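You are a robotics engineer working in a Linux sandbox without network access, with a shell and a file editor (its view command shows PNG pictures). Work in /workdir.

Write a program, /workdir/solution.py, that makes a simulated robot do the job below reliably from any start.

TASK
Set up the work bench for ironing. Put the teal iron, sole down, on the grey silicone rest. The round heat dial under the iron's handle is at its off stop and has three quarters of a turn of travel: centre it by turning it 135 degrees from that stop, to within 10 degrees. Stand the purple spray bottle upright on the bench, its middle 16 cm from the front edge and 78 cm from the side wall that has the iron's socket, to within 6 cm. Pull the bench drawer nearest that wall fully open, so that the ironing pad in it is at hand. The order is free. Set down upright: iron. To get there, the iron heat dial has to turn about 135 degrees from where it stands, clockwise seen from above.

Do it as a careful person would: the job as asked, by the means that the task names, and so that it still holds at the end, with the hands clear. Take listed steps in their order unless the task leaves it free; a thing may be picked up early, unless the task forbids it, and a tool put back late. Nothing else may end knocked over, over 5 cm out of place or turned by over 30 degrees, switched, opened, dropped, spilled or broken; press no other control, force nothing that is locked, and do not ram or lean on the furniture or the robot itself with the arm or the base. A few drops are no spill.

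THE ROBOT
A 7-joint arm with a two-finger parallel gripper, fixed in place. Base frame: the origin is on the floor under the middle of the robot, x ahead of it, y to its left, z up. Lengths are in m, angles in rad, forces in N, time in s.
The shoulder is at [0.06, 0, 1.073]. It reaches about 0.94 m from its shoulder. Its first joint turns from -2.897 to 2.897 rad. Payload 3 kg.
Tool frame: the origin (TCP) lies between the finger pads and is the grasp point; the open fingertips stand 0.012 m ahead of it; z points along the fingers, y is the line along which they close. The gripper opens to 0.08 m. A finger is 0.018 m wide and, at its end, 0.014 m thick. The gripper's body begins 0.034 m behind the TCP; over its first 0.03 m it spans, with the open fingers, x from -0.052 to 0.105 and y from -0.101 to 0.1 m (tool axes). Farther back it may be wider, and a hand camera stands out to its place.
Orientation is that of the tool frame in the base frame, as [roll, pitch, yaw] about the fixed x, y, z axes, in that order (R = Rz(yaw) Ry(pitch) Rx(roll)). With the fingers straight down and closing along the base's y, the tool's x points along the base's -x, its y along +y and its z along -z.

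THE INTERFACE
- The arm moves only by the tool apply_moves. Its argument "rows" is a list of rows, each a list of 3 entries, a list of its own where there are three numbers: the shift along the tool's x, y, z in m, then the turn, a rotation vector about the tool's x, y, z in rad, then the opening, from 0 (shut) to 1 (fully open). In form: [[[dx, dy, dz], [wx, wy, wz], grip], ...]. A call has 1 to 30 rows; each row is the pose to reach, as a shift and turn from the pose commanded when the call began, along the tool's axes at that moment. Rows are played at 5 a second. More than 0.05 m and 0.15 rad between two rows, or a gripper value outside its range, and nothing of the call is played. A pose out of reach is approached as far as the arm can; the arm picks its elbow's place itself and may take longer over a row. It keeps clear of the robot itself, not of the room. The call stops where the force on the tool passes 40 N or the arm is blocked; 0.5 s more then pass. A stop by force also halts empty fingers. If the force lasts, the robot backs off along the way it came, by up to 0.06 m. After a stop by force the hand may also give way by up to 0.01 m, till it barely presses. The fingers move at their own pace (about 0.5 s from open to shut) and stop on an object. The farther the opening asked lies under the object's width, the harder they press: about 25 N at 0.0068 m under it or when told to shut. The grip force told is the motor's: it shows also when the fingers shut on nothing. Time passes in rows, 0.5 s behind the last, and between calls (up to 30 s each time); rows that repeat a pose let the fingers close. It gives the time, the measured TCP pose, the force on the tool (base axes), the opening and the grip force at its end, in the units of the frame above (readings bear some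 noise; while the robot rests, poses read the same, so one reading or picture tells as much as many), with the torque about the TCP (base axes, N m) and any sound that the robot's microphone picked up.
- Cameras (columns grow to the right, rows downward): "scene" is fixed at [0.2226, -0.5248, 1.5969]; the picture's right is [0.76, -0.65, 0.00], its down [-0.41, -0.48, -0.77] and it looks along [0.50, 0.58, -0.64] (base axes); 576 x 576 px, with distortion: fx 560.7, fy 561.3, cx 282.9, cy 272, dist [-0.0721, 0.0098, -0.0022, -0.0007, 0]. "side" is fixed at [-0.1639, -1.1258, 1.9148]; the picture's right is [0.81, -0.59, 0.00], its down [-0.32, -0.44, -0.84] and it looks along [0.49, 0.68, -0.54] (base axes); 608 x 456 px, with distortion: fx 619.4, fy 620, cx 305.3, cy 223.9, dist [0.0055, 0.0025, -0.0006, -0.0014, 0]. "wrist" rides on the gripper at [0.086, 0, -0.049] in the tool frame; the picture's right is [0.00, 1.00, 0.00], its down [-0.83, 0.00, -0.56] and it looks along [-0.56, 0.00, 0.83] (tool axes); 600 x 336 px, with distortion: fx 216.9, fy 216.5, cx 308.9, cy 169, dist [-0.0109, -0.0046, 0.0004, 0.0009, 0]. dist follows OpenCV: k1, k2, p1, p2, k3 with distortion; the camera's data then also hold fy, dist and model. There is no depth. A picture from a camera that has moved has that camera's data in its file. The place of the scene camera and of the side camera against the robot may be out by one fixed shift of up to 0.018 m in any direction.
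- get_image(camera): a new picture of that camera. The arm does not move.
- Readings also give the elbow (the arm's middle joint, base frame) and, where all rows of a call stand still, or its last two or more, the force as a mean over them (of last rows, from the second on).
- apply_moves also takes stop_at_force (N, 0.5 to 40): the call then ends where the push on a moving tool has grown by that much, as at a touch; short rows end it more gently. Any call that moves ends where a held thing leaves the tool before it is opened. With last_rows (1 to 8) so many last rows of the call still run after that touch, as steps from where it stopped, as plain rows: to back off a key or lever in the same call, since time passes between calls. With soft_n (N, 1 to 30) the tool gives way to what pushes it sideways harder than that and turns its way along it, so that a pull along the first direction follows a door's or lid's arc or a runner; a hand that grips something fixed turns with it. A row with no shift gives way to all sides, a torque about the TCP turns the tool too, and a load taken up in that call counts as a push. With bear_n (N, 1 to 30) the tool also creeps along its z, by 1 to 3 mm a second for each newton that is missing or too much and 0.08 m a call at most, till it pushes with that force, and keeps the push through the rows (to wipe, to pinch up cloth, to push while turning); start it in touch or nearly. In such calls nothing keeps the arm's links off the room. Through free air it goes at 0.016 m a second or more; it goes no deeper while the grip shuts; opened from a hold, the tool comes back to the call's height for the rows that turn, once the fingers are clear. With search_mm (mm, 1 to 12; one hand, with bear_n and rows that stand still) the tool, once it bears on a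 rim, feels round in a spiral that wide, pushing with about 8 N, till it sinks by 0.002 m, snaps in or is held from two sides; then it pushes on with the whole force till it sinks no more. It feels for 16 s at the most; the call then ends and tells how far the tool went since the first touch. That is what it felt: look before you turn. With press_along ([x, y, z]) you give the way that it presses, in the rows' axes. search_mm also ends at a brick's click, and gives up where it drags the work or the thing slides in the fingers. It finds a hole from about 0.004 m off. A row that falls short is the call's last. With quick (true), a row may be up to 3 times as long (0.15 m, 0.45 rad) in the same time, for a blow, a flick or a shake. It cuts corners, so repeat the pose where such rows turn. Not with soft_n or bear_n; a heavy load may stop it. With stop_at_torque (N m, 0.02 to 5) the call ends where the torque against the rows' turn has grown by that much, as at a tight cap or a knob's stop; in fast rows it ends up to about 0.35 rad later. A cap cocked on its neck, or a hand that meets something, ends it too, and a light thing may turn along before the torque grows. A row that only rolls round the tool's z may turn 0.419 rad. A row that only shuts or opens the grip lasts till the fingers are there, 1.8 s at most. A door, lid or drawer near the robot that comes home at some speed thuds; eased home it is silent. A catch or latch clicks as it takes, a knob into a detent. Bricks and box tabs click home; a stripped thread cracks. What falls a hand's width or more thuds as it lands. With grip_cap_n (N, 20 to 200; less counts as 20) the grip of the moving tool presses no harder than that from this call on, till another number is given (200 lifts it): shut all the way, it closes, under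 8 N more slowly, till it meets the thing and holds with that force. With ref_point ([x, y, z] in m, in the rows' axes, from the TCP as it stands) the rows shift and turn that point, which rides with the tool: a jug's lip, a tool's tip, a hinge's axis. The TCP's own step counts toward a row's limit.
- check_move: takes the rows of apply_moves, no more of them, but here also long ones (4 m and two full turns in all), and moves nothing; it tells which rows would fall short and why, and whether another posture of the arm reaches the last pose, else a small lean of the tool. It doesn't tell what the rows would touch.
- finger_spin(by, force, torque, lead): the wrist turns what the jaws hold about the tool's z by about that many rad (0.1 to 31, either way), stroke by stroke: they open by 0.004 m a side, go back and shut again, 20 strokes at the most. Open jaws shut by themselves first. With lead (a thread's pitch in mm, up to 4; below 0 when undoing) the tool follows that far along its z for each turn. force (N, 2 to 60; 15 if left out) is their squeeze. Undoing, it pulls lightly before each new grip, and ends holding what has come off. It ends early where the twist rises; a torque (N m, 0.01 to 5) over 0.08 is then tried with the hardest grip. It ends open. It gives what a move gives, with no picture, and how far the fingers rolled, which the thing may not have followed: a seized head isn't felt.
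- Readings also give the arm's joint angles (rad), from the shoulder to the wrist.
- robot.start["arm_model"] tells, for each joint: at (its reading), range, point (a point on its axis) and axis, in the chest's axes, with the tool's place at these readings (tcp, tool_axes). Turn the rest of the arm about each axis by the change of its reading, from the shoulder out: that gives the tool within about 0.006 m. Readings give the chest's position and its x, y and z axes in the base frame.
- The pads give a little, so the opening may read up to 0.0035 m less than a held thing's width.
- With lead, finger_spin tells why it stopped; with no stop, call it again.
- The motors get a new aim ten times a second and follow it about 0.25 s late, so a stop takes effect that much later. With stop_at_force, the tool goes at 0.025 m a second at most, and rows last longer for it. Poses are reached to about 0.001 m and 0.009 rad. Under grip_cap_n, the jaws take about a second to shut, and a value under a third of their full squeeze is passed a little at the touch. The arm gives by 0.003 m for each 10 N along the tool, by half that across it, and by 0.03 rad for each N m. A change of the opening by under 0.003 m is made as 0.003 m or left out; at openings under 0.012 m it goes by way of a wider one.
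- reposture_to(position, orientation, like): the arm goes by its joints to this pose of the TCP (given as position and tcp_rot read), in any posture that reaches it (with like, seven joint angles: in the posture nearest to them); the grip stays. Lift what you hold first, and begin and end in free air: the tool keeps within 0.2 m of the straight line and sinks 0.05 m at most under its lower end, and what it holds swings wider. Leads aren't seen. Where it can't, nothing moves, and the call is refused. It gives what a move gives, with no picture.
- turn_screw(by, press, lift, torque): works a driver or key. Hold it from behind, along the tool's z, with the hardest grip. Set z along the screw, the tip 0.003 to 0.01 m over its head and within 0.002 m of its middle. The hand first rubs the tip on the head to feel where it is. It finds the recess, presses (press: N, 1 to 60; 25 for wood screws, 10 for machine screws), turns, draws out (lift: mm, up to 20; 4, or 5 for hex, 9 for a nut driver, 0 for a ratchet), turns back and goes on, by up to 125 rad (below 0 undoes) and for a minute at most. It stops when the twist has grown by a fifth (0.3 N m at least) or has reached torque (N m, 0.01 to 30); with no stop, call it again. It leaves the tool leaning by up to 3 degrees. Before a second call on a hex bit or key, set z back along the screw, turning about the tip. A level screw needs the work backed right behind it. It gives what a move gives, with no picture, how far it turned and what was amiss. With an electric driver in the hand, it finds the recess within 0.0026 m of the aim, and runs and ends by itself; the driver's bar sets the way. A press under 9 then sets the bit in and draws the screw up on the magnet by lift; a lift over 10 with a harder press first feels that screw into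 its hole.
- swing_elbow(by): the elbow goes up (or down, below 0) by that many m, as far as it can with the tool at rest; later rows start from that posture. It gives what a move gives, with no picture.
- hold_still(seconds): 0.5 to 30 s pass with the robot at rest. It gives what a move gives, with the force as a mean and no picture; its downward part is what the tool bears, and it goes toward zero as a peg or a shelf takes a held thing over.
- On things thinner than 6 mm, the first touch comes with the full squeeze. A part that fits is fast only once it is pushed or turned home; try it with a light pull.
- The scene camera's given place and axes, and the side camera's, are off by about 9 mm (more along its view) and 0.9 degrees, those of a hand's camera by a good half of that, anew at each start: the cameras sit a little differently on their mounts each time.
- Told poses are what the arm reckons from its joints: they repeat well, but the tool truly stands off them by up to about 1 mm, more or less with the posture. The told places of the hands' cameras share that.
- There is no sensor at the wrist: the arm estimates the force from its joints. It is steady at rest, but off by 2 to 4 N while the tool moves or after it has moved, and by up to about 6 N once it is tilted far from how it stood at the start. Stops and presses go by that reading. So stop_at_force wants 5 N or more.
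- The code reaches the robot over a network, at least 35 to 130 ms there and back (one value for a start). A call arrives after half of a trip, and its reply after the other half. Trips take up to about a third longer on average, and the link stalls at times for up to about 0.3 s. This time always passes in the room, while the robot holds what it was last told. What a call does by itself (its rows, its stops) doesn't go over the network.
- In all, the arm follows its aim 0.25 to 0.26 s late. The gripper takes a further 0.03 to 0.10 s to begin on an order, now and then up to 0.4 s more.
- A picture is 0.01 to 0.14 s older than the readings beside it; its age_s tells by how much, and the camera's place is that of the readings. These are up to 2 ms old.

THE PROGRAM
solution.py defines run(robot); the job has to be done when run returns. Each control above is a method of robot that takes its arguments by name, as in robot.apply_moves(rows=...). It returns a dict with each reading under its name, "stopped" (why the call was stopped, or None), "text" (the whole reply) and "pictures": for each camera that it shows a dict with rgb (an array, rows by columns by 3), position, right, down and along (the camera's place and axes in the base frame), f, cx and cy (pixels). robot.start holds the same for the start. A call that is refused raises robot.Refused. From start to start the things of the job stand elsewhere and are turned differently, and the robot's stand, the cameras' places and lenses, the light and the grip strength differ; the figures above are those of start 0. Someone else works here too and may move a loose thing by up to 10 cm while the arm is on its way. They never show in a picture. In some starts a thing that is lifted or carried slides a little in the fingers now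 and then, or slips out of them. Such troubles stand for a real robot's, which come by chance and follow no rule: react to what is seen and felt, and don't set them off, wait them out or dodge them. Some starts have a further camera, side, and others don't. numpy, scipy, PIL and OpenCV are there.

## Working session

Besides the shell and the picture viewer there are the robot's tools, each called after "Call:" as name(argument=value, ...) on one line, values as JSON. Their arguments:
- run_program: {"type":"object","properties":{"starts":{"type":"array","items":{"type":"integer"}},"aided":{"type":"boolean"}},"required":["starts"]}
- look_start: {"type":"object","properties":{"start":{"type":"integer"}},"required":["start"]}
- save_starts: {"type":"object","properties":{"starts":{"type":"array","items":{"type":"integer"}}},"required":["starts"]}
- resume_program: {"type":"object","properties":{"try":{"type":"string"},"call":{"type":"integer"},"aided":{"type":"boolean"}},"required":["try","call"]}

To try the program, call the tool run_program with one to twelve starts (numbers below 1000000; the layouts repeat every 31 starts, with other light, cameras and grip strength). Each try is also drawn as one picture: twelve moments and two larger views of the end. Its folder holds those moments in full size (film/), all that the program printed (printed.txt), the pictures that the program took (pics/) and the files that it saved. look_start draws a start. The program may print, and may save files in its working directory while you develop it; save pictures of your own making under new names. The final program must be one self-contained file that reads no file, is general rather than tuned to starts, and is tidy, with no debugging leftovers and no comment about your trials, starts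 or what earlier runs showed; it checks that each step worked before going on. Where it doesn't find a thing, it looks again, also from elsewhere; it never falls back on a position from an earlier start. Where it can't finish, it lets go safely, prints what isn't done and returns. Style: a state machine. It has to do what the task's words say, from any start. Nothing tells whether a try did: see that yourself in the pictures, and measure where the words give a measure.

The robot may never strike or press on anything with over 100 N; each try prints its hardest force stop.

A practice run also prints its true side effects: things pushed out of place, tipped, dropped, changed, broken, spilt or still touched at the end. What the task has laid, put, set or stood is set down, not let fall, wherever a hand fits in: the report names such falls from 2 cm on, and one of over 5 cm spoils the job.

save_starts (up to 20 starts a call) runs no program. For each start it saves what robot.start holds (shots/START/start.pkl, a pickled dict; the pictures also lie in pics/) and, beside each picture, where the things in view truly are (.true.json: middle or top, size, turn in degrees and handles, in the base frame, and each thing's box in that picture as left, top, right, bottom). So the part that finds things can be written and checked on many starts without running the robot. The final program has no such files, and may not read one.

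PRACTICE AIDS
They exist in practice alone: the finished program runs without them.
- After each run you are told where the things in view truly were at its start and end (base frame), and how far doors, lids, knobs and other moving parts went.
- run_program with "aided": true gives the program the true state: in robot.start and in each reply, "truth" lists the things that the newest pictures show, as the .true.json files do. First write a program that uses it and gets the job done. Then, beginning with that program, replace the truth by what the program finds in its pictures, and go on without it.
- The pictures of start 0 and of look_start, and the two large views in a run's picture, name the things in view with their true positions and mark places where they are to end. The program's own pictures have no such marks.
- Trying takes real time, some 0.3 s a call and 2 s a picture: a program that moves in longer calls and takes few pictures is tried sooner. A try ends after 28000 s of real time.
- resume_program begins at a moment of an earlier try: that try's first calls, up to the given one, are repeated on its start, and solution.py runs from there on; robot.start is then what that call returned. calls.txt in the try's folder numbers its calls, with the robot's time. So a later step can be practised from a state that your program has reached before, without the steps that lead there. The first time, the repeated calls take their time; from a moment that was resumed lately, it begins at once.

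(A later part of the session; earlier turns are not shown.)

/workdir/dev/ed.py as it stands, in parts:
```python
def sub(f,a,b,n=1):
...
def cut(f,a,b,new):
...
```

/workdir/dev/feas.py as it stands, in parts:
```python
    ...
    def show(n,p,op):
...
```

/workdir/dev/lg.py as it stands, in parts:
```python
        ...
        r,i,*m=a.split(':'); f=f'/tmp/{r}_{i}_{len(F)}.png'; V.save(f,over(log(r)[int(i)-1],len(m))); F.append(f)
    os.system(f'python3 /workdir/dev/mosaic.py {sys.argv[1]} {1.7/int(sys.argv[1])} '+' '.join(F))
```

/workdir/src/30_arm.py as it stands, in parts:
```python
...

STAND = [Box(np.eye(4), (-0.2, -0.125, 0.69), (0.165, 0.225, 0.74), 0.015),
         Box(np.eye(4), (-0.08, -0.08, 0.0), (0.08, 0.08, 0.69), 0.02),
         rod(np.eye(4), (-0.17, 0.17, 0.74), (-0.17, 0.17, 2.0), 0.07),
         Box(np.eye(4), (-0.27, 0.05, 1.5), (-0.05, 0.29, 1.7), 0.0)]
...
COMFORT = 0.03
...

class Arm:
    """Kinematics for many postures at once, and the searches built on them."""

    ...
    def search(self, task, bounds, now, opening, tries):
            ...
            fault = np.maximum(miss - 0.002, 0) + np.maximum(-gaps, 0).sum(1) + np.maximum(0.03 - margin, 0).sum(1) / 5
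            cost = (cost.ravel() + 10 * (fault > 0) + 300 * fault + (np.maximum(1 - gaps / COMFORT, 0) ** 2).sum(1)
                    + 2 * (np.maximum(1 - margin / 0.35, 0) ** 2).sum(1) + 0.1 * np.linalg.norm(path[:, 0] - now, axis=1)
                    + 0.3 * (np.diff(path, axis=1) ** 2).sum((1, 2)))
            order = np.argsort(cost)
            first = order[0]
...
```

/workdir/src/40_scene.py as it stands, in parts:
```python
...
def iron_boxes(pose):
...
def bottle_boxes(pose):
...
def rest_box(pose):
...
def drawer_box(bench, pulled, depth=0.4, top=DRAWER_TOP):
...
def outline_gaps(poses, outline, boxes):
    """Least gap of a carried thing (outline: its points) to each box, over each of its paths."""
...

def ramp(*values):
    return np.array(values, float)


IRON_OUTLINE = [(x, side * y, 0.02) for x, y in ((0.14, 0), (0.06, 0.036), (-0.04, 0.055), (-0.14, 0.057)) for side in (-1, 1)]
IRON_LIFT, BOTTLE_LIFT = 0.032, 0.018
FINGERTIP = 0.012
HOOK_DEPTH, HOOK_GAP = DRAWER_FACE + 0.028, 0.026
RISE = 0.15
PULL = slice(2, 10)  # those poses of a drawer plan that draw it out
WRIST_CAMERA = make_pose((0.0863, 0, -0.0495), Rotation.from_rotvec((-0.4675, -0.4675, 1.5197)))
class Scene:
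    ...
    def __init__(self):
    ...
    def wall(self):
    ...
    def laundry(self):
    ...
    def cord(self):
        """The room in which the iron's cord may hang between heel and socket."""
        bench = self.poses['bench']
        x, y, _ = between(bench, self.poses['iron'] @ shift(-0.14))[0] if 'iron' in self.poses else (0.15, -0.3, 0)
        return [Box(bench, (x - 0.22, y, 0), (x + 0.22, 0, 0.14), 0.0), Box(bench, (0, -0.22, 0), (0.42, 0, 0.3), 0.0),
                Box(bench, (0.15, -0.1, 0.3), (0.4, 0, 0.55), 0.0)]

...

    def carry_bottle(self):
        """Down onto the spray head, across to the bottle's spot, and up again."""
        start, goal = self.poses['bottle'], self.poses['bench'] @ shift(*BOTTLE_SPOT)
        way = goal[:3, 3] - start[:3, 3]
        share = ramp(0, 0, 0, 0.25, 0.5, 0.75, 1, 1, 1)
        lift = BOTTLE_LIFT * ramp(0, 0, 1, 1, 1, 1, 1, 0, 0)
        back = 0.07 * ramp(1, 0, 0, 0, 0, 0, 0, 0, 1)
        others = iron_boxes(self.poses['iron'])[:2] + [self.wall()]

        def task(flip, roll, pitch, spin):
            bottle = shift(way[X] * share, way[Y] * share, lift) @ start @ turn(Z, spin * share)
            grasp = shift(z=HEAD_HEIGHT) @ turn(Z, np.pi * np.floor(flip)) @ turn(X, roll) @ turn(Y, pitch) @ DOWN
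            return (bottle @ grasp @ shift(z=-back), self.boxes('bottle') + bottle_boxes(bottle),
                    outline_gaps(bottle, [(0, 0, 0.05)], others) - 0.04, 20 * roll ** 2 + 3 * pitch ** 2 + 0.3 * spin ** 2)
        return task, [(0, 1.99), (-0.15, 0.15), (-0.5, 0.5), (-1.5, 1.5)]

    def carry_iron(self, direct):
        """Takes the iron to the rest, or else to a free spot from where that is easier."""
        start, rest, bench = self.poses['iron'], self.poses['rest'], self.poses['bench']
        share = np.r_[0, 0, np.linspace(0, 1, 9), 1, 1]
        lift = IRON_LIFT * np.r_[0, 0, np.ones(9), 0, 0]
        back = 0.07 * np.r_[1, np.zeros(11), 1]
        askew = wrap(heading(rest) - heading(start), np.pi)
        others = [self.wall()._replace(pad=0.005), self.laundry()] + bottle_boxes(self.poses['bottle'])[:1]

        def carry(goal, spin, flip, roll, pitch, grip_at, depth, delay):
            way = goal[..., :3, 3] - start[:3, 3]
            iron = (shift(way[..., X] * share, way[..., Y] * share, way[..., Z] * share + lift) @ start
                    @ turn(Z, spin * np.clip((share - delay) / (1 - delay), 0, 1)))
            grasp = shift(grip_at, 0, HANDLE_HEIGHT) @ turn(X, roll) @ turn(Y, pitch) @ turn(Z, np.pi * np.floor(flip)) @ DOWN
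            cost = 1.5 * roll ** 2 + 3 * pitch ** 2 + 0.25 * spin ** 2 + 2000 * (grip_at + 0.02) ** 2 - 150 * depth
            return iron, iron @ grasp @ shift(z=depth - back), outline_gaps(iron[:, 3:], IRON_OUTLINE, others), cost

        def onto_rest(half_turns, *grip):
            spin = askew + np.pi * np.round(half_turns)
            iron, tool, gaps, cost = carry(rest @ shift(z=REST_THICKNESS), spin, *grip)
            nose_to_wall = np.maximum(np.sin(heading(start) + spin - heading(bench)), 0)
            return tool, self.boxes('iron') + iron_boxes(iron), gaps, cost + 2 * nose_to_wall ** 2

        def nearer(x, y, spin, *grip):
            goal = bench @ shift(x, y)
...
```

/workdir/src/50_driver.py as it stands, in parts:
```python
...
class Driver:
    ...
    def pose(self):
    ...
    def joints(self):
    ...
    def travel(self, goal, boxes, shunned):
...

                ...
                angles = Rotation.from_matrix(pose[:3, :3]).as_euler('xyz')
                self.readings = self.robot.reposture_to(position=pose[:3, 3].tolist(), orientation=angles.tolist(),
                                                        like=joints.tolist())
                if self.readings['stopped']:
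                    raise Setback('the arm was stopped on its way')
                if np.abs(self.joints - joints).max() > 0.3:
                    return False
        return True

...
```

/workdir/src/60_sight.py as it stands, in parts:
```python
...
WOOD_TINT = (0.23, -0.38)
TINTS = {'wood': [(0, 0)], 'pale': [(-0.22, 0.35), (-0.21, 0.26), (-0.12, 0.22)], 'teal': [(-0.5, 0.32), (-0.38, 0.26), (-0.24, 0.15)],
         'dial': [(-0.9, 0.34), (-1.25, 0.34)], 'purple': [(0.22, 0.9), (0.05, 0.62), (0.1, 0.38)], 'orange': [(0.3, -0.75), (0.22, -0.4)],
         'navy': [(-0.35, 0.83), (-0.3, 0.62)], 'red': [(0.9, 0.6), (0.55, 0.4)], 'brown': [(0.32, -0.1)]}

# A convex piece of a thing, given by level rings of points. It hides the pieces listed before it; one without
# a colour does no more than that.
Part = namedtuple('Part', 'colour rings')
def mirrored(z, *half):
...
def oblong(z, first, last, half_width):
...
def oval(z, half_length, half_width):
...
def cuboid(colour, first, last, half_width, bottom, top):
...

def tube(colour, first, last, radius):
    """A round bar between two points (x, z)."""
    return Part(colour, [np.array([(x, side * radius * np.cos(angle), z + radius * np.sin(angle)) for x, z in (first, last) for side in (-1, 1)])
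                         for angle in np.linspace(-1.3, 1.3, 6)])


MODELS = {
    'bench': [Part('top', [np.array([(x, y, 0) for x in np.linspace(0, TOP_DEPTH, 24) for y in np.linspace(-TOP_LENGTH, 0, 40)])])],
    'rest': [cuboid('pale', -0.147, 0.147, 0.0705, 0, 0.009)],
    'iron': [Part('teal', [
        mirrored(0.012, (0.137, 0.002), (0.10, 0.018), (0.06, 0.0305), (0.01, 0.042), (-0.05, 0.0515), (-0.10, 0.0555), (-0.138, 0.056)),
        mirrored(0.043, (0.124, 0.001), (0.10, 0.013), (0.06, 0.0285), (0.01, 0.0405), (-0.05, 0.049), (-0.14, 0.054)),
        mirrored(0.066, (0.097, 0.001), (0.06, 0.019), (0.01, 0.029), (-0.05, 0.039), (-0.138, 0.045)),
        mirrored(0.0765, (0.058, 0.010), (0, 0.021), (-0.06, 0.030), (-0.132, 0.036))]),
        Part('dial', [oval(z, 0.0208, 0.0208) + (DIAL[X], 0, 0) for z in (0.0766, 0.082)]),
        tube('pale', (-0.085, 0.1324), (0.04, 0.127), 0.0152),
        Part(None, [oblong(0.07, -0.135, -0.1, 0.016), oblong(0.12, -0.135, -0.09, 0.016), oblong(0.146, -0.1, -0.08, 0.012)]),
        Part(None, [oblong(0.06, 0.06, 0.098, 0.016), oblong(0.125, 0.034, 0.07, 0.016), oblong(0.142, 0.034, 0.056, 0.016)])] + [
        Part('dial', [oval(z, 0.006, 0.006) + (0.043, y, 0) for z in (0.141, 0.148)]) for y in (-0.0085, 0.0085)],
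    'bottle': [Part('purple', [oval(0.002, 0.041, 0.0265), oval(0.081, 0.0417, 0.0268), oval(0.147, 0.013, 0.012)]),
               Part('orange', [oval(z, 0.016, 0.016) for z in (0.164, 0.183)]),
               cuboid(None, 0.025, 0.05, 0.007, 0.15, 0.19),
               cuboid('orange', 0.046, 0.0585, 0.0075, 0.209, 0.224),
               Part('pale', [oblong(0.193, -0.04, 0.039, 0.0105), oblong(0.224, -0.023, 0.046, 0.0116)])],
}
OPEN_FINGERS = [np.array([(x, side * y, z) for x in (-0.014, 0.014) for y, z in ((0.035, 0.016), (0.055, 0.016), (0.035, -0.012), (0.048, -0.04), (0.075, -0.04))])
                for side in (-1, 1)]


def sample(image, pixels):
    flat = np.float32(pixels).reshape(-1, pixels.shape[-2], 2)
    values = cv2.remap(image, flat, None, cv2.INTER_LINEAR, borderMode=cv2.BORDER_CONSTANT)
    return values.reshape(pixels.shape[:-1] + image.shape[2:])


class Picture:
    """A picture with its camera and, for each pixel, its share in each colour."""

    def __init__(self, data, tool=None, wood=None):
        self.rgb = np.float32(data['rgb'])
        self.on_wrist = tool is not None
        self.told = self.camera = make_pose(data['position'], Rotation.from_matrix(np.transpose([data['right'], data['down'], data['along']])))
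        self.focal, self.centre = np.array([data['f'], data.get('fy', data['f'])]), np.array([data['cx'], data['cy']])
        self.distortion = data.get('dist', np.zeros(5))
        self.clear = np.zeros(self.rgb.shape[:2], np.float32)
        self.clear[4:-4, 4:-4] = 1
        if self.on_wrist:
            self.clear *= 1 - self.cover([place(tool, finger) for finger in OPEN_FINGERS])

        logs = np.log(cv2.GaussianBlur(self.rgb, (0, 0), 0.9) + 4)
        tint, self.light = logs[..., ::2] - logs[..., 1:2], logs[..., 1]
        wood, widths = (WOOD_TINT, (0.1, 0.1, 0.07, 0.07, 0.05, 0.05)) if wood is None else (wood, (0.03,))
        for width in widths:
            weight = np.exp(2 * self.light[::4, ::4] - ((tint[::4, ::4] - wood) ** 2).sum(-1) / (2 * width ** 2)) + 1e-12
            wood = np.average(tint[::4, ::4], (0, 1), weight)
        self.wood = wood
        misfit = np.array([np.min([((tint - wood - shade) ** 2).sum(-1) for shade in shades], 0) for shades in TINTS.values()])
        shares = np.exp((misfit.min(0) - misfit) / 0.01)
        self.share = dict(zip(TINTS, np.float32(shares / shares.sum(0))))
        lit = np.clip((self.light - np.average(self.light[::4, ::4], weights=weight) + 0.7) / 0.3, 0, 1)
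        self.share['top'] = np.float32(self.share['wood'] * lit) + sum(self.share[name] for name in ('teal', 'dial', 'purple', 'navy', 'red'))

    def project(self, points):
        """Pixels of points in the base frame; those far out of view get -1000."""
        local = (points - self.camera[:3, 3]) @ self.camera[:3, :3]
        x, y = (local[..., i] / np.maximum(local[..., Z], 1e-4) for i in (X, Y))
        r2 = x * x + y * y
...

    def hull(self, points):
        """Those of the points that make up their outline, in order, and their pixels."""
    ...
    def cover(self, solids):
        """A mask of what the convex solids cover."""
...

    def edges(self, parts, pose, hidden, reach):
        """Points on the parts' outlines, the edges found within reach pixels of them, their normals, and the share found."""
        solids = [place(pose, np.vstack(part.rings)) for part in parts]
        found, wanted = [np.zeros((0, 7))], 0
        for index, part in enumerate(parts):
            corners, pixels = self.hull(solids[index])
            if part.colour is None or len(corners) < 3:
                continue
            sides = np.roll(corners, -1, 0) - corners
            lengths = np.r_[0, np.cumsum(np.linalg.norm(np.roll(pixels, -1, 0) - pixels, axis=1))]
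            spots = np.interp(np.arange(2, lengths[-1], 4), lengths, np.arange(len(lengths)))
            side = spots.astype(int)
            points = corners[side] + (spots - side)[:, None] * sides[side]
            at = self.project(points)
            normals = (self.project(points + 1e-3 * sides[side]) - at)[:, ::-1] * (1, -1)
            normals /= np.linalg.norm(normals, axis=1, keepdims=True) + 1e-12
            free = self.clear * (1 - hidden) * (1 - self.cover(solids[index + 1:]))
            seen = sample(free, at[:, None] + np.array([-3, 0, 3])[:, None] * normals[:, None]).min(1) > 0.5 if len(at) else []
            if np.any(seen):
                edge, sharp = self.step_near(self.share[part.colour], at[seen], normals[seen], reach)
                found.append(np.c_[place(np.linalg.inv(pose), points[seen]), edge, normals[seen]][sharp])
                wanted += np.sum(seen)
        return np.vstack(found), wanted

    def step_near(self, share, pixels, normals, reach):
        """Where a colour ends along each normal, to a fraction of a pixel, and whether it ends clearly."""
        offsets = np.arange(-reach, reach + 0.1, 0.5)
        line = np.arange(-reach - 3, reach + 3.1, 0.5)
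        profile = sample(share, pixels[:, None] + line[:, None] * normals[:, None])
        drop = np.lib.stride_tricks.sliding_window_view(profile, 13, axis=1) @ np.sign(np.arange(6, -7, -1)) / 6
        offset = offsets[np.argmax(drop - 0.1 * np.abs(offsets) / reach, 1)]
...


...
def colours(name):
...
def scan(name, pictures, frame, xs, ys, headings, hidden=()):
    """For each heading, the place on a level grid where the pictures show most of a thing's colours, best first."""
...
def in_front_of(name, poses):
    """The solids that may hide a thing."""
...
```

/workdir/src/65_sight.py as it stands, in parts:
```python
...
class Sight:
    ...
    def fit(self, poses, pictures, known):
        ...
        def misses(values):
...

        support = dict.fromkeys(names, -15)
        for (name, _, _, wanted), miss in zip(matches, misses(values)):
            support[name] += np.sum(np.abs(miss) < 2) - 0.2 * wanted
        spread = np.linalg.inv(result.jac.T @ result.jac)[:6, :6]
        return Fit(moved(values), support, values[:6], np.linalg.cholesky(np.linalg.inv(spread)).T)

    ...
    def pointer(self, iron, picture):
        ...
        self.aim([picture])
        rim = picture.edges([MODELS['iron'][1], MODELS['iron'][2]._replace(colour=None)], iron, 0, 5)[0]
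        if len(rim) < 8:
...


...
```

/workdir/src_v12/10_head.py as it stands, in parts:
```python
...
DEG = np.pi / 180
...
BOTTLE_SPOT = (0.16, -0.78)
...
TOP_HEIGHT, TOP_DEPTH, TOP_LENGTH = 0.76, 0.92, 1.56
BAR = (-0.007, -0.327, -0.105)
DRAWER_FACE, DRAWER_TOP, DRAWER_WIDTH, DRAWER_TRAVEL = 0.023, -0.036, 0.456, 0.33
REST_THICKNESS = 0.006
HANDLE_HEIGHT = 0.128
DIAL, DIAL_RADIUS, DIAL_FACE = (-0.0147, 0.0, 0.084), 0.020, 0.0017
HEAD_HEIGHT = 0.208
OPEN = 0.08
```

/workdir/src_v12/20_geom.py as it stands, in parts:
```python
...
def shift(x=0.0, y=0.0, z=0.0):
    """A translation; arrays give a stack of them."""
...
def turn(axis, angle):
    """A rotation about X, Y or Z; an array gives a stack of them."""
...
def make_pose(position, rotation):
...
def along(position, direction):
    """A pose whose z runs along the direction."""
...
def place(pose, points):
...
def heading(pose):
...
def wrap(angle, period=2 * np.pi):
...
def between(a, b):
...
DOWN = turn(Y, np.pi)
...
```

View /tmp/m.png

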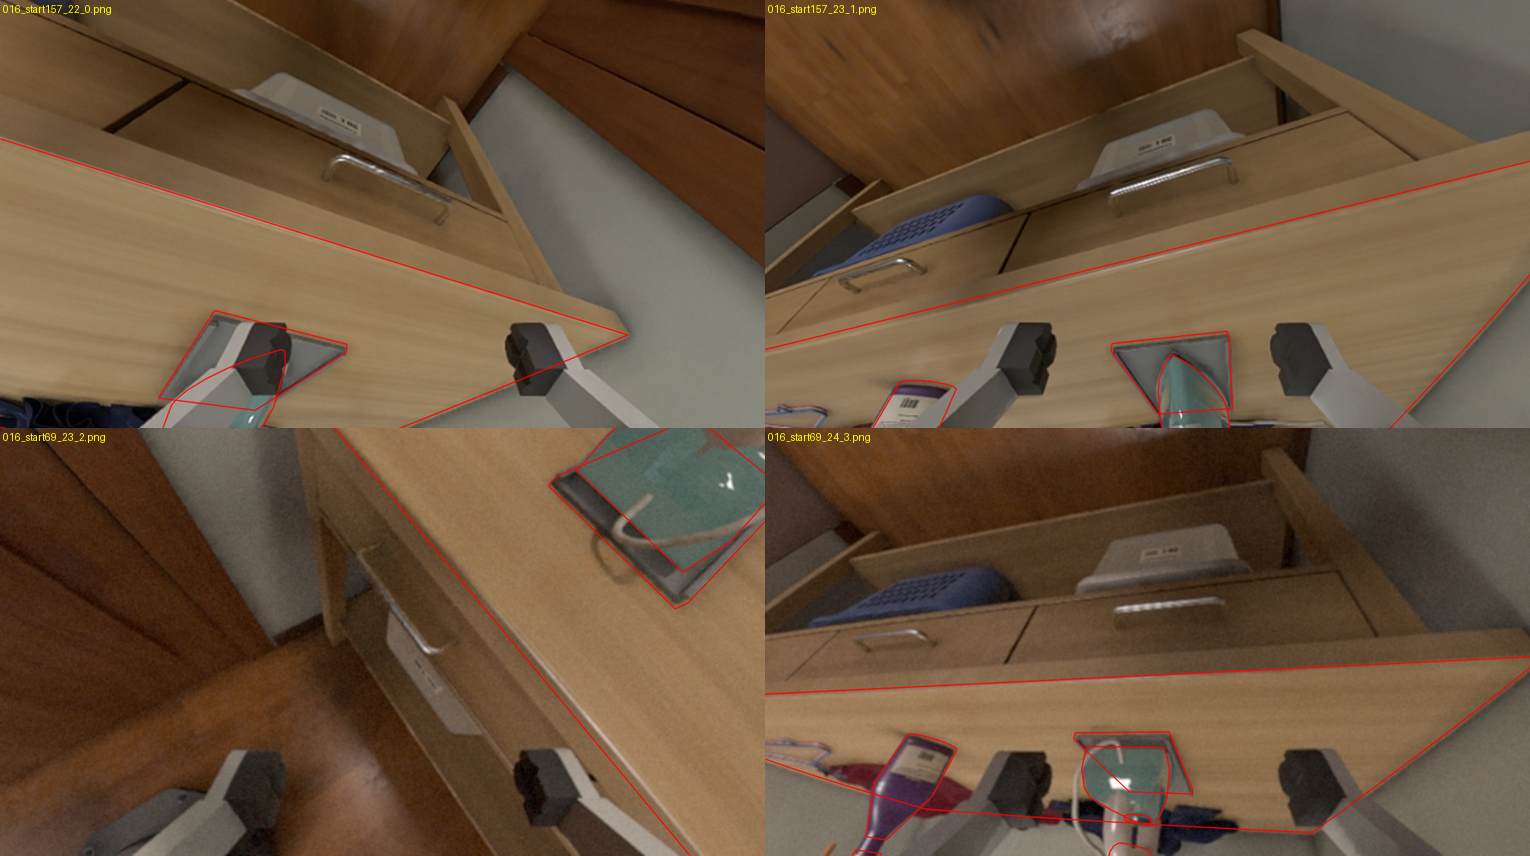

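```bash
cd /workdir; cp -r src src_v16; awk 'length>120 {print FILENAME": "FNR": "length}' src/*.py | wc -l; awk 'length>120 {print FILENAME":"FNR": "$0}' src/*.py; cat dev/ed.py; python3 --version; python3 -c "import black" ; python3 -c "import pycodestyle"
```

```text
42
src/30_arm.py:108:                     + 2 * (np.maximum(1 - margin / 0.35, 0) ** 2).sum(1) + 0.1 * np.linalg.norm(path[:, 0] - now, axis=1)
src/40_scene.py:5:     return [Box(pose, (-0.135, -0.05, 0), (0.06, 0.05, 0.03), 0.005), Box(pose, (-0.135, -0.022, 0), (0.11, 0.022, 0.064), 0.005),
src/40_scene.py:19:     return Box(bench @ shift(DRAWER_FACE - pulled, BAR[Y]), (0, -DRAWER_WIDTH / 2, -0.18), (depth, DRAWER_WIDTH / 2, top), 0.0)
src/40_scene.py:31: IRON_OUTLINE = [(x, side * y, 0.02) for x, y in ((0.14, 0), (0.06, 0.036), (-0.04, 0.055), (-0.14, 0.057)) for side in (-1, 1)]
src/40_scene.py:91:                     outline_gaps(bottle, [(0, 0, 0.05)], others) - 0.04, 20 * roll ** 2 + 3 * pitch ** 2 + 0.3 * spin ** 2)
src/40_scene.py:107:             grasp = shift(grip_at, 0, HANDLE_HEIGHT) @ turn(X, roll) @ turn(Y, pitch) @ turn(Z, np.pi * np.floor(flip)) @ DOWN
src/40_scene.py:126:         return (onto_rest, [(-1.2, 1.2)] + grip) if direct else (nearer, [(0.08, 0.35), (-0.4, -0.12), (-1.6, 1.6)] + grip)
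src/40_scene.py:164:         boxes = self.boxes('drawer') + [drawer_box(bench, pulled, depth=0), drawer_box(bench, pulled, top=DRAWER_TOP - 0.04)]
src/40_scene.py:169:             return tool, boxes, np.zeros((len(yaw), 0)), 5 * roll ** 2 + 5 * pitch ** 2 + 60 * off_middle ** 2 + np.sin(yaw) ** 2
src/50_driver.py:33:             path += [origin @ make_pose(way * k / count, Rotation.from_rotvec(spin * k / count)) for k in range(1, count + 1)]
src/60_sight.py:5: TINTS = {'wood': [(0, 0)], 'pale': [(-0.22, 0.35), (-0.21, 0.26), (-0.12, 0.22)], 'teal': [(-0.5, 0.32), (-0.38, 0.26), (-0.24, 0.15)],
src/60_sight.py:6:          'dial': [(-0.9, 0.34), (-1.25, 0.34)], 'purple': [(0.22, 0.9), (0.05, 0.62), (0.1, 0.38)], 'orange': [(0.3, -0.75), (0.22, -0.4)],
src/60_sight.py:33:     return Part(colour, [np.array([(x, side * radius * np.cos(angle), z + radius * np.sin(angle)) for x, z in (first, last) for side in (-1, 1)])
src/60_sight.py:38:     'bench': [Part('top', [np.array([(x, y, 0) for x in np.linspace(0, TOP_DEPTH, 24) for y in np.linspace(-TOP_LENGTH, 0, 40)])])],
src/60_sight.py:41:         mirrored(0.012, (0.137, 0.002), (0.10, 0.018), (0.06, 0.0305), (0.01, 0.042), (-0.05, 0.0515), (-0.10, 0.0555), (-0.138, 0.056)),
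src/60_sight.py:47:         Part(None, [oblong(0.07, -0.135, -0.1, 0.016), oblong(0.12, -0.135, -0.09, 0.016), oblong(0.146, -0.1, -0.08, 0.012)]),
src/60_sight.py:48:         Part(None, [oblong(0.06, 0.06, 0.098, 0.016), oblong(0.125, 0.034, 0.07, 0.016), oblong(0.142, 0.034, 0.056, 0.016)])] + [
src/60_sight.py:56: OPEN_FINGERS = [np.array([(x, side * y, z) for x in (-0.014, 0.014) for y, z in ((0.035, 0.016), (0.055, 0.016), (0.035, -0.012), (0.048, -0.04), (0.075, -0.04))])
src/60_sight.py:72:         self.told = self.camera = make_pose(data['position'], Rotation.from_matrix(np.transpose([data['right'], data['down'], data['along']])))
src/60_sight.py:84:             weight = np.exp(2 * self.light[::4, ::4] - ((tint[::4, ::4] - wood) ** 2).sum(-1) / (2 * width ** 2)) + 1e-12
src/60_sight.py:87:         misfit = np.array([np.min([((tint - wood - shade) ** 2).sum(-1) for shade in shades], 0) for shades in TINTS.values()])
src/60_sight.py:91:         self.share['top'] = np.float32(self.share['wood'] * lit) + sum(self.share[name] for name in ('teal', 'dial', 'purple', 'navy', 'red'))
src/60_sight.py:100:         bent = np.stack([x * gain + 2 * p1 * x * y + p2 * (r2 + 2 * x * x), y * gain + p1 * (r2 + 2 * y * y) + 2 * p2 * x * y], -1)
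src/60_sight.py:121:         """Points on the parts' outlines, the edges found within reach pixels of them, their normals, and the share found."""
src/60_sight.py:137:             seen = sample(free, at[:, None] + np.array([-3, 0, 3])[:, None] * normals[:, None]).min(1) > 0.5 if len(at) else []
src/60_sight.py:152:             colours = sample(self.rgb, pixels[:, None] + (offset[:, None] + np.arange(-3, 3.1, 0.5))[..., None] * normals[:, None])
src/65_sight.py:24:             score, pose = scan(name, pictures, shift(z=TOP_HEIGHT), np.arange(0, 1.2, 0.025), np.arange(-0.5, 1.3, 0.025),
src/65_sight.py:56:             return {name: poses[name] @ shift(x, y) @ turn(Z, angle) for name, (x, y, angle) in zip(names, values[6:].reshape(-1, 3))}
src/65_sight.py:73:             matches = [(name, picture, *picture.edges(MODELS[name], now[name], picture.cover(in_front_of(name, now)), reach))
src/65_sight.py:114:         """The bearing of the dial's pale line in the iron's frame, counted clockwise from the nose; None if it does not show."""
src/65_sight.py:121:         offset = least_squares(lambda v: rim[:, 5:] @ v[:2] + v[2] - misses, np.zeros(3), loss='soft_l1', f_scale=0.3).x[:2]
src/70_job.py:68:                     self.driver.follow(self.driver.arm.way_out(self.driver.joints, boxes, self.driver.opening), step=0.005, stop_at_force=12)
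src/70_job.py:102:         return [self.look(place(bench, (0.18, y, 0)), (0.40, 0.52), (60 * DEG, 85 * DEG), heading(bench), 0.6, level=True)
src/70_job.py:109:             if name in wanted or name not in self.poses or (fit.support[name] > 30 and distance(pose, self.poses[name]) > 0.015):
src/70_job.py:120:                 pictures = [self.look(target, (0.26, 0.36), (45 * DEG, 70 * DEG), bearing_of(target) + side, 0.6) for side in (-0.7, 0.7)]
src/70_job.py:174:             if not self.holds(name) or distance(before, goal) < 0.006 or not driver.follow(goal, step=0.002, stop_at_force=9):
src/70_job.py:252:             self.driver.follow(self.driver.pose @ turn(Z, 0.5 * (-1) ** self.visits['orient']), twist=0.05, stop_at_force=10)
src/70_job.py:278:         self.carry('bottle', self.plan([self.scene.carry_bottle()] * 2, 0.07, 'the arm cannot carry the bottle to its spot'))
src/70_job.py:299:         plan = self.plan([self.scene.stroke_dial(wary) for wary in (True, False, False)], 0, 'the fingers cannot reach the dial')
src/70_job.py:321:         picture = self.look(place(bench @ shift(-scene.pulled), BAR), (0.22, 0.38), (35 * DEG, 70 * DEG), heading(bench), 0.9)
src/70_job.py:335:             pulls = [(DRAWER_TRAVEL + 0.02, 0.22, 0.015), (0.16, 0.22, 0.005), (0.16, -0.2, 0), (min(pulled + 0.08, 0.35), -0.2, 0)]
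src/70_job.py:343:         for name, is_off in (('bottle', lambda: self.bottle_miss() > 0.04), ('iron', lambda: 'rest' not in self.poses or self.iron_miss() > 2)):
def sub(f,a,b,n=1):
    f='/workdir/src/'+f; s=open(f).read(); assert s.count(a)>=1,(f,a); assert n!=1 or s.count(a)==1,(f,a,s.count(a)); open(f,'w').write(s.replace(a,b))
def cut(f,a,b,new):
    f='/workdir/src/'+f; s=open(f).read(); i=s.index(a); j=s.index(b,i) if b else len(s); open(f,'w').write(s[:i]+new+s[j:])
Python 3.13.15Traceback (most recent call last):
  File "<string>", line 1, in <module>
    import black
ModuleNotFoundError: No module named 'black'
Traceback (most recent call last):
  File "<string>", line 1, in <module>
    import pycodestyle
ModuleNotFoundError: No module named 'pycodestyle'
```

```bash
cd /workdir; cat > /tmp/tidy1.py <<'EOF'
import sys; sys.path.insert(0,'/workdir/dev')
from ed import *

sub('10_head.py', "OPEN = 0.08\n", """
# Openings of the gripper: in full, before taking iron or bottle, and before taking the drawer's bar.
OPEN, WIDE, NARROW = 0.08, 0.07, 0.035
""")

sub('30_arm.py', """            cost = (cost.ravel() + 10 * (fault > 0) + 300 * fault + (np.maximum(1 - gaps / COMFORT, 0) ** 2).sum(1)
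                    + 2 * (np.maximum(1 - margin / 0.35, 0) ** 2).sum(1) + 0.1 * np.linalg.norm(path[:, 0] - now, axis=1)
                    + 0.3 * (np.diff(path, axis=1) ** 2).sum((1, 2)))
""", """            tightness = (np.maximum(1 - np.c_[gaps / COMFORT, margin / 0.35], 0) ** 2) @ np.r_[np.ones(gaps.shape[1]), [2] * 7]
            motion = 0.1 * np.linalg.norm(path[:, 0] - now, axis=1) + 0.3 * (np.diff(path, axis=1) ** 2).sum((1, 2))
            cost = cost.ravel() + 10 * (fault > 0) + 300 * fault + tightness + motion
""".replace("""(np.maximum(1 - np.c_[gaps / COMFORT, margin / 0.35], 0) ** 2) @ np.r_[np.ones(gaps.shape[1]), [2] * 7]""",
"""shortfall(gaps, COMFORT) + 2 * shortfall(margin, 0.35)"""))
sub('30_arm.py', """class Arm:
""", """def shortfall(margins, wanted):
    \"\"\"A cost for each row of margins; it grows as they fall below what is wanted.\"\"\"
    return (np.maximum(1 - margins / wanted, 0) ** 2).sum(1)


class Arm:
""")
sub('30_arm.py', "STAND = [Box(np.eye(4), (-0.2,", "# The robot's own plate, column, camera mast and camera.\nSTAND = [Box(np.eye(4), (-0.2,")

f='40_scene.py'
sub(f, """    return [Box(pose, (-0.135, -0.05, 0), (0.06, 0.05, 0.03), 0.005), Box(pose, (-0.135, -0.022, 0), (0.11, 0.022, 0.064), 0.005),
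            rod(pose, (0.046, -0.008, 0.143), (0.046, 0.008, 0.143), 0.008)] + [
        rod(pose, a, b, 0.017) for a, b in zip(handle, handle[1:])]
""", """    return [Box(pose, (-0.135, -0.05, 0), (0.06, 0.05, 0.03), 0.005),
            Box(pose, (-0.135, -0.022, 0), (0.11, 0.022, 0.064), 0.005),
            rod(pose, (0.046, -0.008, 0.143), (0.046, 0.008, 0.143), 0.008),  # the buttons
            *(rod(pose, a, b, 0.017) for a, b in zip(handle, handle[1:]))]
""")
sub(f, """    return Box(bench @ shift(DRAWER_FACE - pulled, BAR[Y]), (0, -DRAWER_WIDTH / 2, -0.18), (depth, DRAWER_WIDTH / 2, top), 0.0)
""", """    face = bench @ shift(DRAWER_FACE - pulled, BAR[Y])
    return Box(face, (0, -DRAWER_WIDTH / 2, -0.18), (depth, DRAWER_WIDTH / 2, top), 0.0)
""")
sub(f, """def ramp(*values):
    return np.array(values, float)


IRON_OUTLINE = [(x, side * y, 0.02) for x, y in ((0.14, 0), (0.06, 0.036), (-0.04, 0.055), (-0.14, 0.057)) for side in (-1, 1)]
""", """def flipped(choice):
    \"\"\"No turn or a half turn, as a choice between 0 and 2 picks it.\"\"\"
    return np.pi * np.floor(choice)


IRON_OUTLINE = [(x, side * y, 0.02) for x, y in ((0.14, 0), (0.06, 0.036), (-0.04, 0.055), (-0.14, 0.057))
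                for side in (-1, 1)]
EITHER = (0, 1.99)
""")
sub(f, "RISE = 0.15\n", "BACK_OFF, RISE = 0.07, 0.15\n")
sub(f, """        bench = self.poses['bench']
        x, y, _ = between(bench, self.poses['iron'] @ shift(-0.14))[0] if 'iron' in self.poses else (0.15, -0.3, 0)
""", """        bench = self.poses['bench']
        x, y, _ = between(bench, self.poses['iron'] @ shift(-0.14))[0] if 'iron' in self.poses else (0.15, -0.3, 0)
""")
cut(f, "    def carry_bottle(self):", None, '''    def carry_bottle(self):
        """Down onto the spray head, across to the bottle's spot, and up again."""
        start, goal = self.poses['bottle'], self.poses['bench'] @ shift(*BOTTLE_SPOT)
        way = goal[:3, 3] - start[:3, 3]
        share = np.r_[0, 0, np.linspace(0, 1, 5), 1, 1]
        lift = BOTTLE_LIFT * np.r_[0, 0, np.ones(5), 0, 0]
        back = BACK_OFF * np.r_[1, np.zeros(7), 1]
        others = iron_boxes(self.poses['iron'])[:2] + [self.wall()]

        def task(flip, roll, pitch, spin):
            bottle = shift(way[X] * share, way[Y] * share, lift) @ start @ turn(Z, spin * share)
            grasp = shift(z=HEAD_HEIGHT) @ turn(Z, flipped(flip)) @ turn(X, roll) @ turn(Y, pitch) @ DOWN
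            gaps = outline_gaps(bottle, [(0, 0, 0.05)], others) - 0.04
            cost = 20 * roll ** 2 + 3 * pitch ** 2 + 0.3 * spin ** 2
            return bottle @ grasp @ shift(z=-back), self.boxes('bottle') + bottle_boxes(bottle), gaps, cost

        return task, [EITHER, (-0.15, 0.15), (-0.5, 0.5), (-1.5, 1.5)]

    def carry_iron(self, direct):
        """Takes the iron to the rest, or else to a free spot from where that is easier."""
        start, rest, bench = self.poses['iron'], self.poses['rest'], self.poses['bench']
        share = np.r_[0, 0, np.linspace(0, 1, 9), 1, 1]
        lift = IRON_LIFT * np.r_[0, 0, np.ones(9), 0, 0]
        back = BACK_OFF * np.r_[1, np.zeros(11), 1]
        askew = wrap(heading(rest) - heading(start), np.pi)
        others = [self.wall()._replace(pad=0.005), self.laundry()]
        if 'bottle' in self.poses:
            others.append(bottle_boxes(self.poses['bottle'])[0])

        def carry(goal, spin, flip, roll, pitch, grip_at, depth, delay):
            way = goal[..., :3, 3] - start[:3, 3]
            iron = (shift(way[..., X] * share, way[..., Y] * share, way[..., Z] * share + lift) @ start
                    @ turn(Z, spin * np.clip((share - delay) / (1 - delay), 0, 1)))
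            grasp = shift(grip_at, 0, HANDLE_HEIGHT) @ turn(X, roll) @ turn(Y, pitch) @ turn(Z, flipped(flip)) @ DOWN
            cost = 1.5 * roll ** 2 + 3 * pitch ** 2 + 0.25 * spin ** 2 + 2000 * (grip_at + 0.02) ** 2 - 150 * depth
            return iron, iron @ grasp @ shift(z=depth - back), outline_gaps(iron[:, 3:], IRON_OUTLINE, others), cost

        def onto_rest(half_turns, *grip):
            spin = askew + np.pi * np.round(half_turns)
            iron, tool, gaps, cost = carry(rest @ shift(z=REST_THICKNESS), spin, *grip)
            nose_to_wall = np.maximum(np.sin(heading(start) + spin - heading(bench)), 0)
            return tool, self.boxes('iron') + iron_boxes(iron), gaps, cost + 2 * nose_to_wall ** 2

        def nearer(x, y, spin, *grip):
            goal = bench @ shift(x, y)
            iron, tool, gaps, cost = carry(goal, spin, *grip)
            edge = Box(bench, (-1, -2, -1), (0, 0, 1), 0.0)
            gaps = np.c_[gaps, outline_gaps(iron[:, -1:], IRON_OUTLINE, [rest_box(rest), edge])]
            cost = cost + 2 * wrap(askew - spin, np.pi) ** 2 + 10 * np.linalg.norm(goal[..., :2, 3], axis=-1)
            return tool, self.boxes('iron') + iron_boxes(iron), gaps, cost

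        grips = [EITHER, (-0.9, 0.9), (-0.6, 0.6), (-0.045, 0.005), (0, 0.012), (0, 0.5)]
        if direct:
            return onto_rest, [(-1.2, 1.2)] + grips
        return nearer, [(0.08, 0.35), (-0.4, -0.12), (-1.6, 1.6)] + grips

    def stroke_dial(self, wary):
        """Shut fingertips come in under the handle, lean on the dial's rim and roll it along."""
        iron = self.poses['iron']
        back, sideways = np.r_[BACK_OFF, 0.012, 0.012, 0.012], np.r_[0, 0, -0.014, 0.014]
        boxes = self.boxes() + (self.cord() if wary else [])

        def task(side, slope, swing):
            rim = iron @ shift(*DIAL) @ turn(Z, flipped(side) - np.pi / 2 + swing) @ shift(-DIAL_RADIUS)
            # The rim is met low on the tips, so that these stay off the iron's shell.
            tool = rim @ turn(Y, np.pi / 2 + slope) @ shift(-0.002, sideways, -FINGERTIP - back)
            return tool, boxes, np.zeros((len(side), 0)), 20 * (slope - 50 * DEG) ** 2 + 8 * swing ** 2

        return task, [EITHER, (42 * DEG, 58 * DEG), (-0.6, 0.6)]

    def pull_drawer(self, until, least_slope, room):
        """Pinches the bar, draws it out and rises. Sloping fingers wedge on the bar rather than slide off it."""
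        bench = self.poses['bench']
        share = np.r_[0, np.linspace(0, 1, 9), 1, 1, 1, 1]
        back = 0.04 * np.r_[1, np.zeros(9), 1, 1, 1, 1]
        rise = RISE * np.r_[np.zeros(11), 1 / 3, 2 / 3, 1]
        pulled = self.pulled + (until - self.pulled) * share
        boxes = self.boxes('drawer') + [drawer_box(bench, pulled), STAND[0]._replace(pad=STAND[0].pad + room)]

        def task(flip, slope, swing, more_slope, more_swing, off_middle):
            tool = (bench @ shift(BAR[X] - pulled, BAR[Y] + off_middle, BAR[Z] + rise)
                    @ turn(Y, slope + more_slope * share) @ turn(Z, swing + more_swing * share)
                    @ turn(Y, np.pi / 2) @ turn(Z, flipped(flip) - np.pi / 2) @ shift(z=-back))
            cost = (20 * (slope - 0.45) ** 2 + 3 * (more_slope - 0.1) ** 2 + 2 * swing ** 2 + 6 * more_swing ** 2
                    + 500 * off_middle ** 2)
            return tool, boxes, np.zeros((len(flip), 0)), cost

        return task, [EITHER, (least_slope, 0.7), (-0.8, 0.8), (-0.1, 0.3), (-0.25, 0.25), (-0.025, 0.025)]

    def hook_drawer(self):
        """Shut fingertips reach in behind the front of the half-open drawer and draw it out from there."""
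        bench = self.poses['bench']
        pulled = np.linspace(self.pulled - HOOK_GAP, DRAWER_TRAVEL + 0.02, 9)[np.r_[0, 0:9, 8]]
        height = DRAWER_TOP - 0.022 + np.r_[0.05, np.zeros(9), 0.08]
        front, contents = drawer_box(bench, pulled, depth=0), drawer_box(bench, pulled, top=DRAWER_TOP - 0.04)
        boxes = self.boxes('drawer') + [front, contents]

        def task(yaw, roll, pitch, off_middle):
            tool = (bench @ shift(HOOK_DEPTH - pulled, BAR[Y] + off_middle, height)
                    @ turn(X, roll) @ turn(Y, pitch) @ turn(Z, yaw) @ DOWN @ shift(z=-FINGERTIP))
            cost = 5 * roll ** 2 + 5 * pitch ** 2 + 60 * off_middle ** 2 + np.sin(yaw) ** 2
            return tool, boxes, np.zeros((len(yaw), 0)), cost

        return task, [(-4, 4), (-0.3, 0.3), (-0.3, 0.3), (-0.12, 0.12)]

    def drawer_room(self):
        """How far the drawer can come out before its front nears the robot's own stand."""
        pulled = np.arange(0, 0.5, 0.005)
        front = shift(DRAWER_FACE - pulled[:, None], BAR[Y] + np.linspace(-0.5, 0.5, 40) * DRAWER_WIDTH, DRAWER_TOP)
        gaps = slack((self.poses['bench'] @ front)[..., :3, 3].swapaxes(1, 2), 0, STAND).min(1)
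        return np.min(pulled[gaps < 0.005], initial=np.inf)

    def view(self, target, reach, slope, bearing, spread, level):
        """Points the wrist camera at the target, so that it shows clear of the fingers."""
        boxes = [box._replace(pad=box.pad + 0.015) for box in self.boxes()] + self.cord()

        def task(flip, roll, far, steep, swing):
            camera = (shift(*target) @ turn(Z, bearing + swing) @ turn(Y, np.pi / 2 + steep)
                      @ turn(Z, flipped(flip) - np.pi / 2 + roll) @ shift(z=-far) @ turn(X, -0.15))
            cost = (((far - np.mean(reach)) / np.ptp(reach)) ** 2 + ((steep - np.mean(slope)) / np.ptp(slope)) ** 2
                    + 0.3 * (swing / spread) ** 2 + 0.3 * roll ** 2)
            return camera @ np.linalg.inv(WRIST_CAMERA), boxes, np.zeros((len(flip), 0)), cost

        return task, [EITHER, (-0.25, 0.25) if level else (-1.57, 1.57), reach, slope, (-spread, spread)]
''')

f='50_driver.py'
sub(f, """            path += [origin @ make_pose(way * k / count, Rotation.from_rotvec(spin * k / count)) for k in range(1, count + 1)]
""", """            path += [origin @ make_pose(way * share, Rotation.from_rotvec(spin * share))
                     for share in np.arange(1, count + 1) / count]
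""")
sub(f, """                self.readings = self.robot.reposture_to(position=pose[:3, 3].tolist(), orientation=angles.tolist(),
                                                        like=joints.tolist())
""", """                try:
                    self.readings = self.robot.reposture_to(position=pose[:3, 3].tolist(), orientation=angles.tolist(),
                                                            like=joints.tolist())
                except self.robot.Refused:
                    return False
""")

f='60_sight.py'
cut(f, "TINTS = {", "# A convex piece", """TINTS = {'wood': [(0, 0)],
         'pale': [(-0.22, 0.35), (-0.21, 0.26), (-0.12, 0.22)],
         'teal': [(-0.5, 0.32), (-0.38, 0.26), (-0.24, 0.15)],
         'dial': [(-0.9, 0.34), (-1.25, 0.34)],
         'purple': [(0.22, 0.9), (0.05, 0.62), (0.1, 0.38)],
         'orange': [(0.3, -0.75), (0.22, -0.4)],
         'navy': [(-0.35, 0.83), (-0.3, 0.62)],
         'red': [(0.9, 0.6), (0.55, 0.4)],
         'brown': [(0.32, -0.1)]}
ON_THE_TOP = ('teal', 'dial', 'purple', 'navy', 'red')

""")
cut(f, "def tube(", "def sample(", '''def tube(colour, first, last, radius):
    """A round bar between two points (x, z)."""
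    return Part(colour, [np.array([(x, side * radius * np.cos(angle), z + radius * np.sin(angle))
                                   for x, z in (first, last) for side in (-1, 1)])
                         for angle in np.linspace(-1.3, 1.3, 6)])


TOP_GRID = np.array([(x, y, 0) for x in np.linspace(0, TOP_DEPTH, 24) for y in np.linspace(-TOP_LENGTH, 0, 40)])
IRON_SHELL = Part('teal', [
    mirrored(0.012, (0.137, 0.002), (0.10, 0.018), (0.06, 0.0305), (0.01, 0.042), (-0.05, 0.0515), (-0.10, 0.0555),
             (-0.138, 0.056)),
    mirrored(0.043, (0.124, 0.001), (0.10, 0.013), (0.06, 0.0285), (0.01, 0.0405), (-0.05, 0.049), (-0.14, 0.054)),
    mirrored(0.066, (0.097, 0.001), (0.06, 0.019), (0.01, 0.029), (-0.05, 0.039), (-0.138, 0.045)),
    mirrored(0.0765, (0.058, 0.010), (0, 0.021), (-0.06, 0.030), (-0.132, 0.036))])
IRON_DIAL = Part('dial', [oval(z, 0.0208, 0.0208) + (DIAL[X], 0, 0) for z in (0.0766, 0.082)])
IRON_HANDLE = tube('pale', (-0.085, 0.1324), (0.04, 0.127), 0.0152)
IRON_POSTS = [Part(None, [oblong(z, first, last, half_width) for z, first, last, half_width in rings]) for rings in (
    [(0.07, -0.135, -0.1, 0.016), (0.12, -0.135, -0.09, 0.016), (0.146, -0.1, -0.08, 0.012)],
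    [(0.06, 0.06, 0.098, 0.016), (0.125, 0.034, 0.07, 0.016), (0.142, 0.034, 0.056, 0.016)])]
IRON_BUTTONS = [Part('dial', [oval(z, 0.006, 0.006) + (0.043, y, 0) for z in (0.141, 0.148)])
                for y in (-0.0085, 0.0085)]
MODELS = {
    'bench': [Part('top', [TOP_GRID])],
    'rest': [cuboid('pale', -0.147, 0.147, 0.0705, 0, 0.009)],
    'iron': [IRON_SHELL, IRON_DIAL, IRON_HANDLE, *IRON_POSTS, *IRON_BUTTONS],
    'bottle': [Part('purple', [oval(0.002, 0.041, 0.0265), oval(0.081, 0.0417, 0.0268), oval(0.147, 0.013, 0.012)]),
               Part('orange', [oval(z, 0.016, 0.016) for z in (0.164, 0.183)]),
               cuboid(None, 0.025, 0.05, 0.007, 0.15, 0.19),
               cuboid('orange', 0.046, 0.0585, 0.0075, 0.209, 0.224),
               Part('pale', [oblong(0.193, -0.04, 0.039, 0.0105), oblong(0.224, -0.023, 0.046, 0.0116)])],
}
FINGER_SIDE = [(0.035, 0.016), (0.055, 0.016), (0.035, -0.012), (0.048, -0.04), (0.075, -0.04)]
OPEN_FINGERS = [np.array([(x, side * y, z) for x in (-0.014, 0.014) for y, z in FINGER_SIDE]) for side in (-1, 1)]


''')
cut(f, "    def __init__(self, data, tool=None, wood=None):", "    def project(", '''    def __init__(self, data, tool=None, wood=None):
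        self.rgb = np.float32(data['rgb'])
        self.on_wrist = tool is not None
        axes = np.transpose([data['right'], data['down'], data['along']])
        self.told = self.camera = make_pose(data['position'], Rotation.from_matrix(axes))
        self.focal, self.centre = np.array([data['f'], data.get('fy', data['f'])]), np.array([data['cx'], data['cy']])
        self.distortion = data.get('dist', np.zeros(5))
        self.clear = np.zeros(self.rgb.shape[:2], np.float32)
        self.clear[4:-4, 4:-4] = 1
        if self.on_wrist:
            self.clear *= 1 - self.cover([place(tool, finger) for finger in OPEN_FINGERS])

        logs = np.log(cv2.GaussianBlur(self.rgb, (0, 0), 0.9) + 4)
        tint, self.light = logs[..., ::2] - logs[..., 1:2], logs[..., 1]
        few_tints, few_lights = tint[::4, ::4], self.light[::4, ::4]
        wood, widths = (WOOD_TINT, (0.1, 0.1, 0.07, 0.07, 0.05, 0.05)) if wood is None else (wood, (0.03,))
        for width in widths:
            weight = np.exp(2 * few_lights - ((few_tints - wood) ** 2).sum(-1) / (2 * width ** 2)) + 1e-12
            wood = np.average(few_tints, (0, 1), weight)
        self.wood = wood
        misfit = np.array([np.min([((tint - wood - shade) ** 2).sum(-1) for shade in shades], 0)
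                           for shades in TINTS.values()])
        shares = np.exp((misfit.min(0) - misfit) / 0.01)
        self.share = dict(zip(TINTS, np.float32(shares / shares.sum(0))))
        lit = np.clip((self.light - np.average(few_lights, weights=weight) + 0.7) / 0.3, 0, 1)
        self.share['top'] = np.float32(self.share['wood'] * lit) + sum(self.share[name] for name in ON_THE_TOP)

''')
sub(f, """        bent = np.stack([x * gain + 2 * p1 * x * y + p2 * (r2 + 2 * x * x), y * gain + p1 * (r2 + 2 * y * y) + 2 * p2 * x * y], -1)
""", """        bent = np.stack([x * gain + 2 * p1 * x * y + p2 * (r2 + 2 * x * x),
                         y * gain + 2 * p2 * x * y + p1 * (r2 + 2 * y * y)], -1)
""")
cut(f, "    def edges(self,", "    def step_near(", '''    def edges(self, parts, pose, hidden, reach):
        """Matches the parts' outlines with edges up to reach pixels away.

        Gives a row for each match (the point on the thing, the edge's pixel, its normal), and the number sought.
        """
        bodies = [place(pose, np.vstack(part.rings)) for part in parts]
        found, sought = [np.zeros((0, 7))], 0
        for index, part in enumerate(parts):
            corners, pixels = self.hull(bodies[index])
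            if part.colour is None or len(corners) < 3:
                continue
            sides = np.roll(corners, -1, 0) - corners
            lengths = np.r_[0, np.cumsum(np.linalg.norm(np.roll(pixels, -1, 0) - pixels, axis=1))]
            if lengths[-1] < 4:
                continue
            spots = np.interp(np.arange(2, lengths[-1], 4), lengths, np.arange(len(lengths)))
            side = spots.astype(int)
            points = corners[side] + (spots - side)[:, None] * sides[side]
            at = self.project(points)
            normals = (self.project(points + 1e-3 * sides[side]) - at)[:, ::-1] * (1, -1)
            normals /= np.linalg.norm(normals, axis=1, keepdims=True) + 1e-12
            free = self.clear * (1 - hidden) * (1 - self.cover(bodies[index + 1:]))
            seen = sample(free, across(at, normals, np.array([-3, 0, 3]))).min(1) > 0.5
            if seen.any():
                edge, sharp = self.step_near(self.share[part.colour], at[seen], normals[seen], reach)
                found.append(np.c_[place(np.linalg.inv(pose), points[seen]), edge, normals[seen]][sharp])
                sought += seen.sum()
        return np.vstack(found), sought

''')
sub(f, """        line = np.arange(-reach - 3, reach + 3.1, 0.5)
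        profile = sample(share, pixels[:, None] + line[:, None] * normals[:, None])
""", """        profile = sample(share, across(pixels, normals, np.arange(-reach - 3, reach + 3.1, 0.5)))
""")
sub(f, """            colours = sample(self.rgb, pixels[:, None] + (offset[:, None] + np.arange(-3, 3.1, 0.5))[..., None] * normals[:, None])
            outside = colours[:, -3:].mean(1, keepdims=True)
            contrast = colours[:, :3].mean(1, keepdims=True) - outside
            inside = ((colours[:, 2:-2] - outside) * contrast).sum(-1) / ((contrast ** 2).sum(-1) + 1e-6)
""", """            rgb = sample(self.rgb, across(pixels, normals, offset[:, None] + np.arange(-3, 3.1, 0.5)))
            outside = rgb[:, -3:].mean(1, keepdims=True)
            contrast = rgb[:, :3].mean(1, keepdims=True) - outside
            inside = ((rgb[:, 2:-2] - outside) * contrast).sum(-1) / ((contrast ** 2).sum(-1) + 1e-6)
""")
sub(f, """class Picture:
""", """def across(pixels, normals, offsets):
    \"\"\"For each pixel of an outline, the line of pixels that crosses it.\"\"\"
    return pixels[:, None] + offsets[..., None] * normals[:, None]


class Picture:
""")

f='65_sight.py'
sub(f, """            score, pose = scan(name, pictures, shift(z=TOP_HEIGHT), np.arange(0, 1.2, 0.025), np.arange(-0.5, 1.3, 0.025),
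                               np.arange(-90, 91, 3) * DEG)[0]
""", """            score, pose = scan(name, pictures, shift(z=TOP_HEIGHT), np.arange(0, 1.2, 0.025),
                               np.arange(-0.5, 1.3, 0.025), np.arange(-90, 91, 3) * DEG)[0]
""")
sub(f, """            return {name: poses[name] @ shift(x, y) @ turn(Z, angle) for name, (x, y, angle) in zip(names, values[6:].reshape(-1, 3))}
""", """            return {name: poses[name] @ shift(x, y) @ turn(Z, angle)
                    for name, (x, y, angle) in zip(names, values[6:].reshape(-1, 3))}
""")
sub(f, """            matches = [(name, picture, *picture.edges(MODELS[name], now[name], picture.cover(in_front_of(name, now)), reach))
                       for name in names for picture in pictures]
""", """            matches = [(name, picture,
                        *picture.edges(MODELS[name], now[name], picture.cover(in_front_of(name, now)), reach))
                       for name in names for picture in pictures]
""")
sub(f, """        for (name, _, _, wanted), miss in zip(matches, misses(values)):
            support[name] += np.sum(np.abs(miss) < 2) - 0.2 * wanted
""", """        for (name, _, _, sought), miss in zip(matches, misses(values)):
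            support[name] += np.sum(np.abs(miss) < 2) - 0.2 * sought
""")
sub(f, '''"""The bearing of the dial's pale line in the iron's frame, counted clockwise from the nose; None if it does not show."""''',
       '''"""The bearing of the dial's pale line, clockwise from the iron's nose; None if it does not show."""''')
sub(f, "[MODELS['iron'][1], MODELS['iron'][2]._replace(colour=None)]", "[IRON_DIAL, IRON_HANDLE._replace(colour=None)]")
sub(f, """        offset = least_squares(lambda v: rim[:, 5:] @ v[:2] + v[2] - misses, np.zeros(3), loss='soft_l1', f_scale=0.3).x[:2]
""", """        offset = least_squares(lambda v: rim[:, 5:] @ v[:2] + v[2] - misses, np.zeros(3),
                               loss='soft_l1', f_scale=0.3).x[:2]
""")
EOF
python3 /tmp/tidy1.py && awk 'length>120 {print FILENAME":"FNR": "$0}' src/[1-6]*.py
```

```text
(no output)
```

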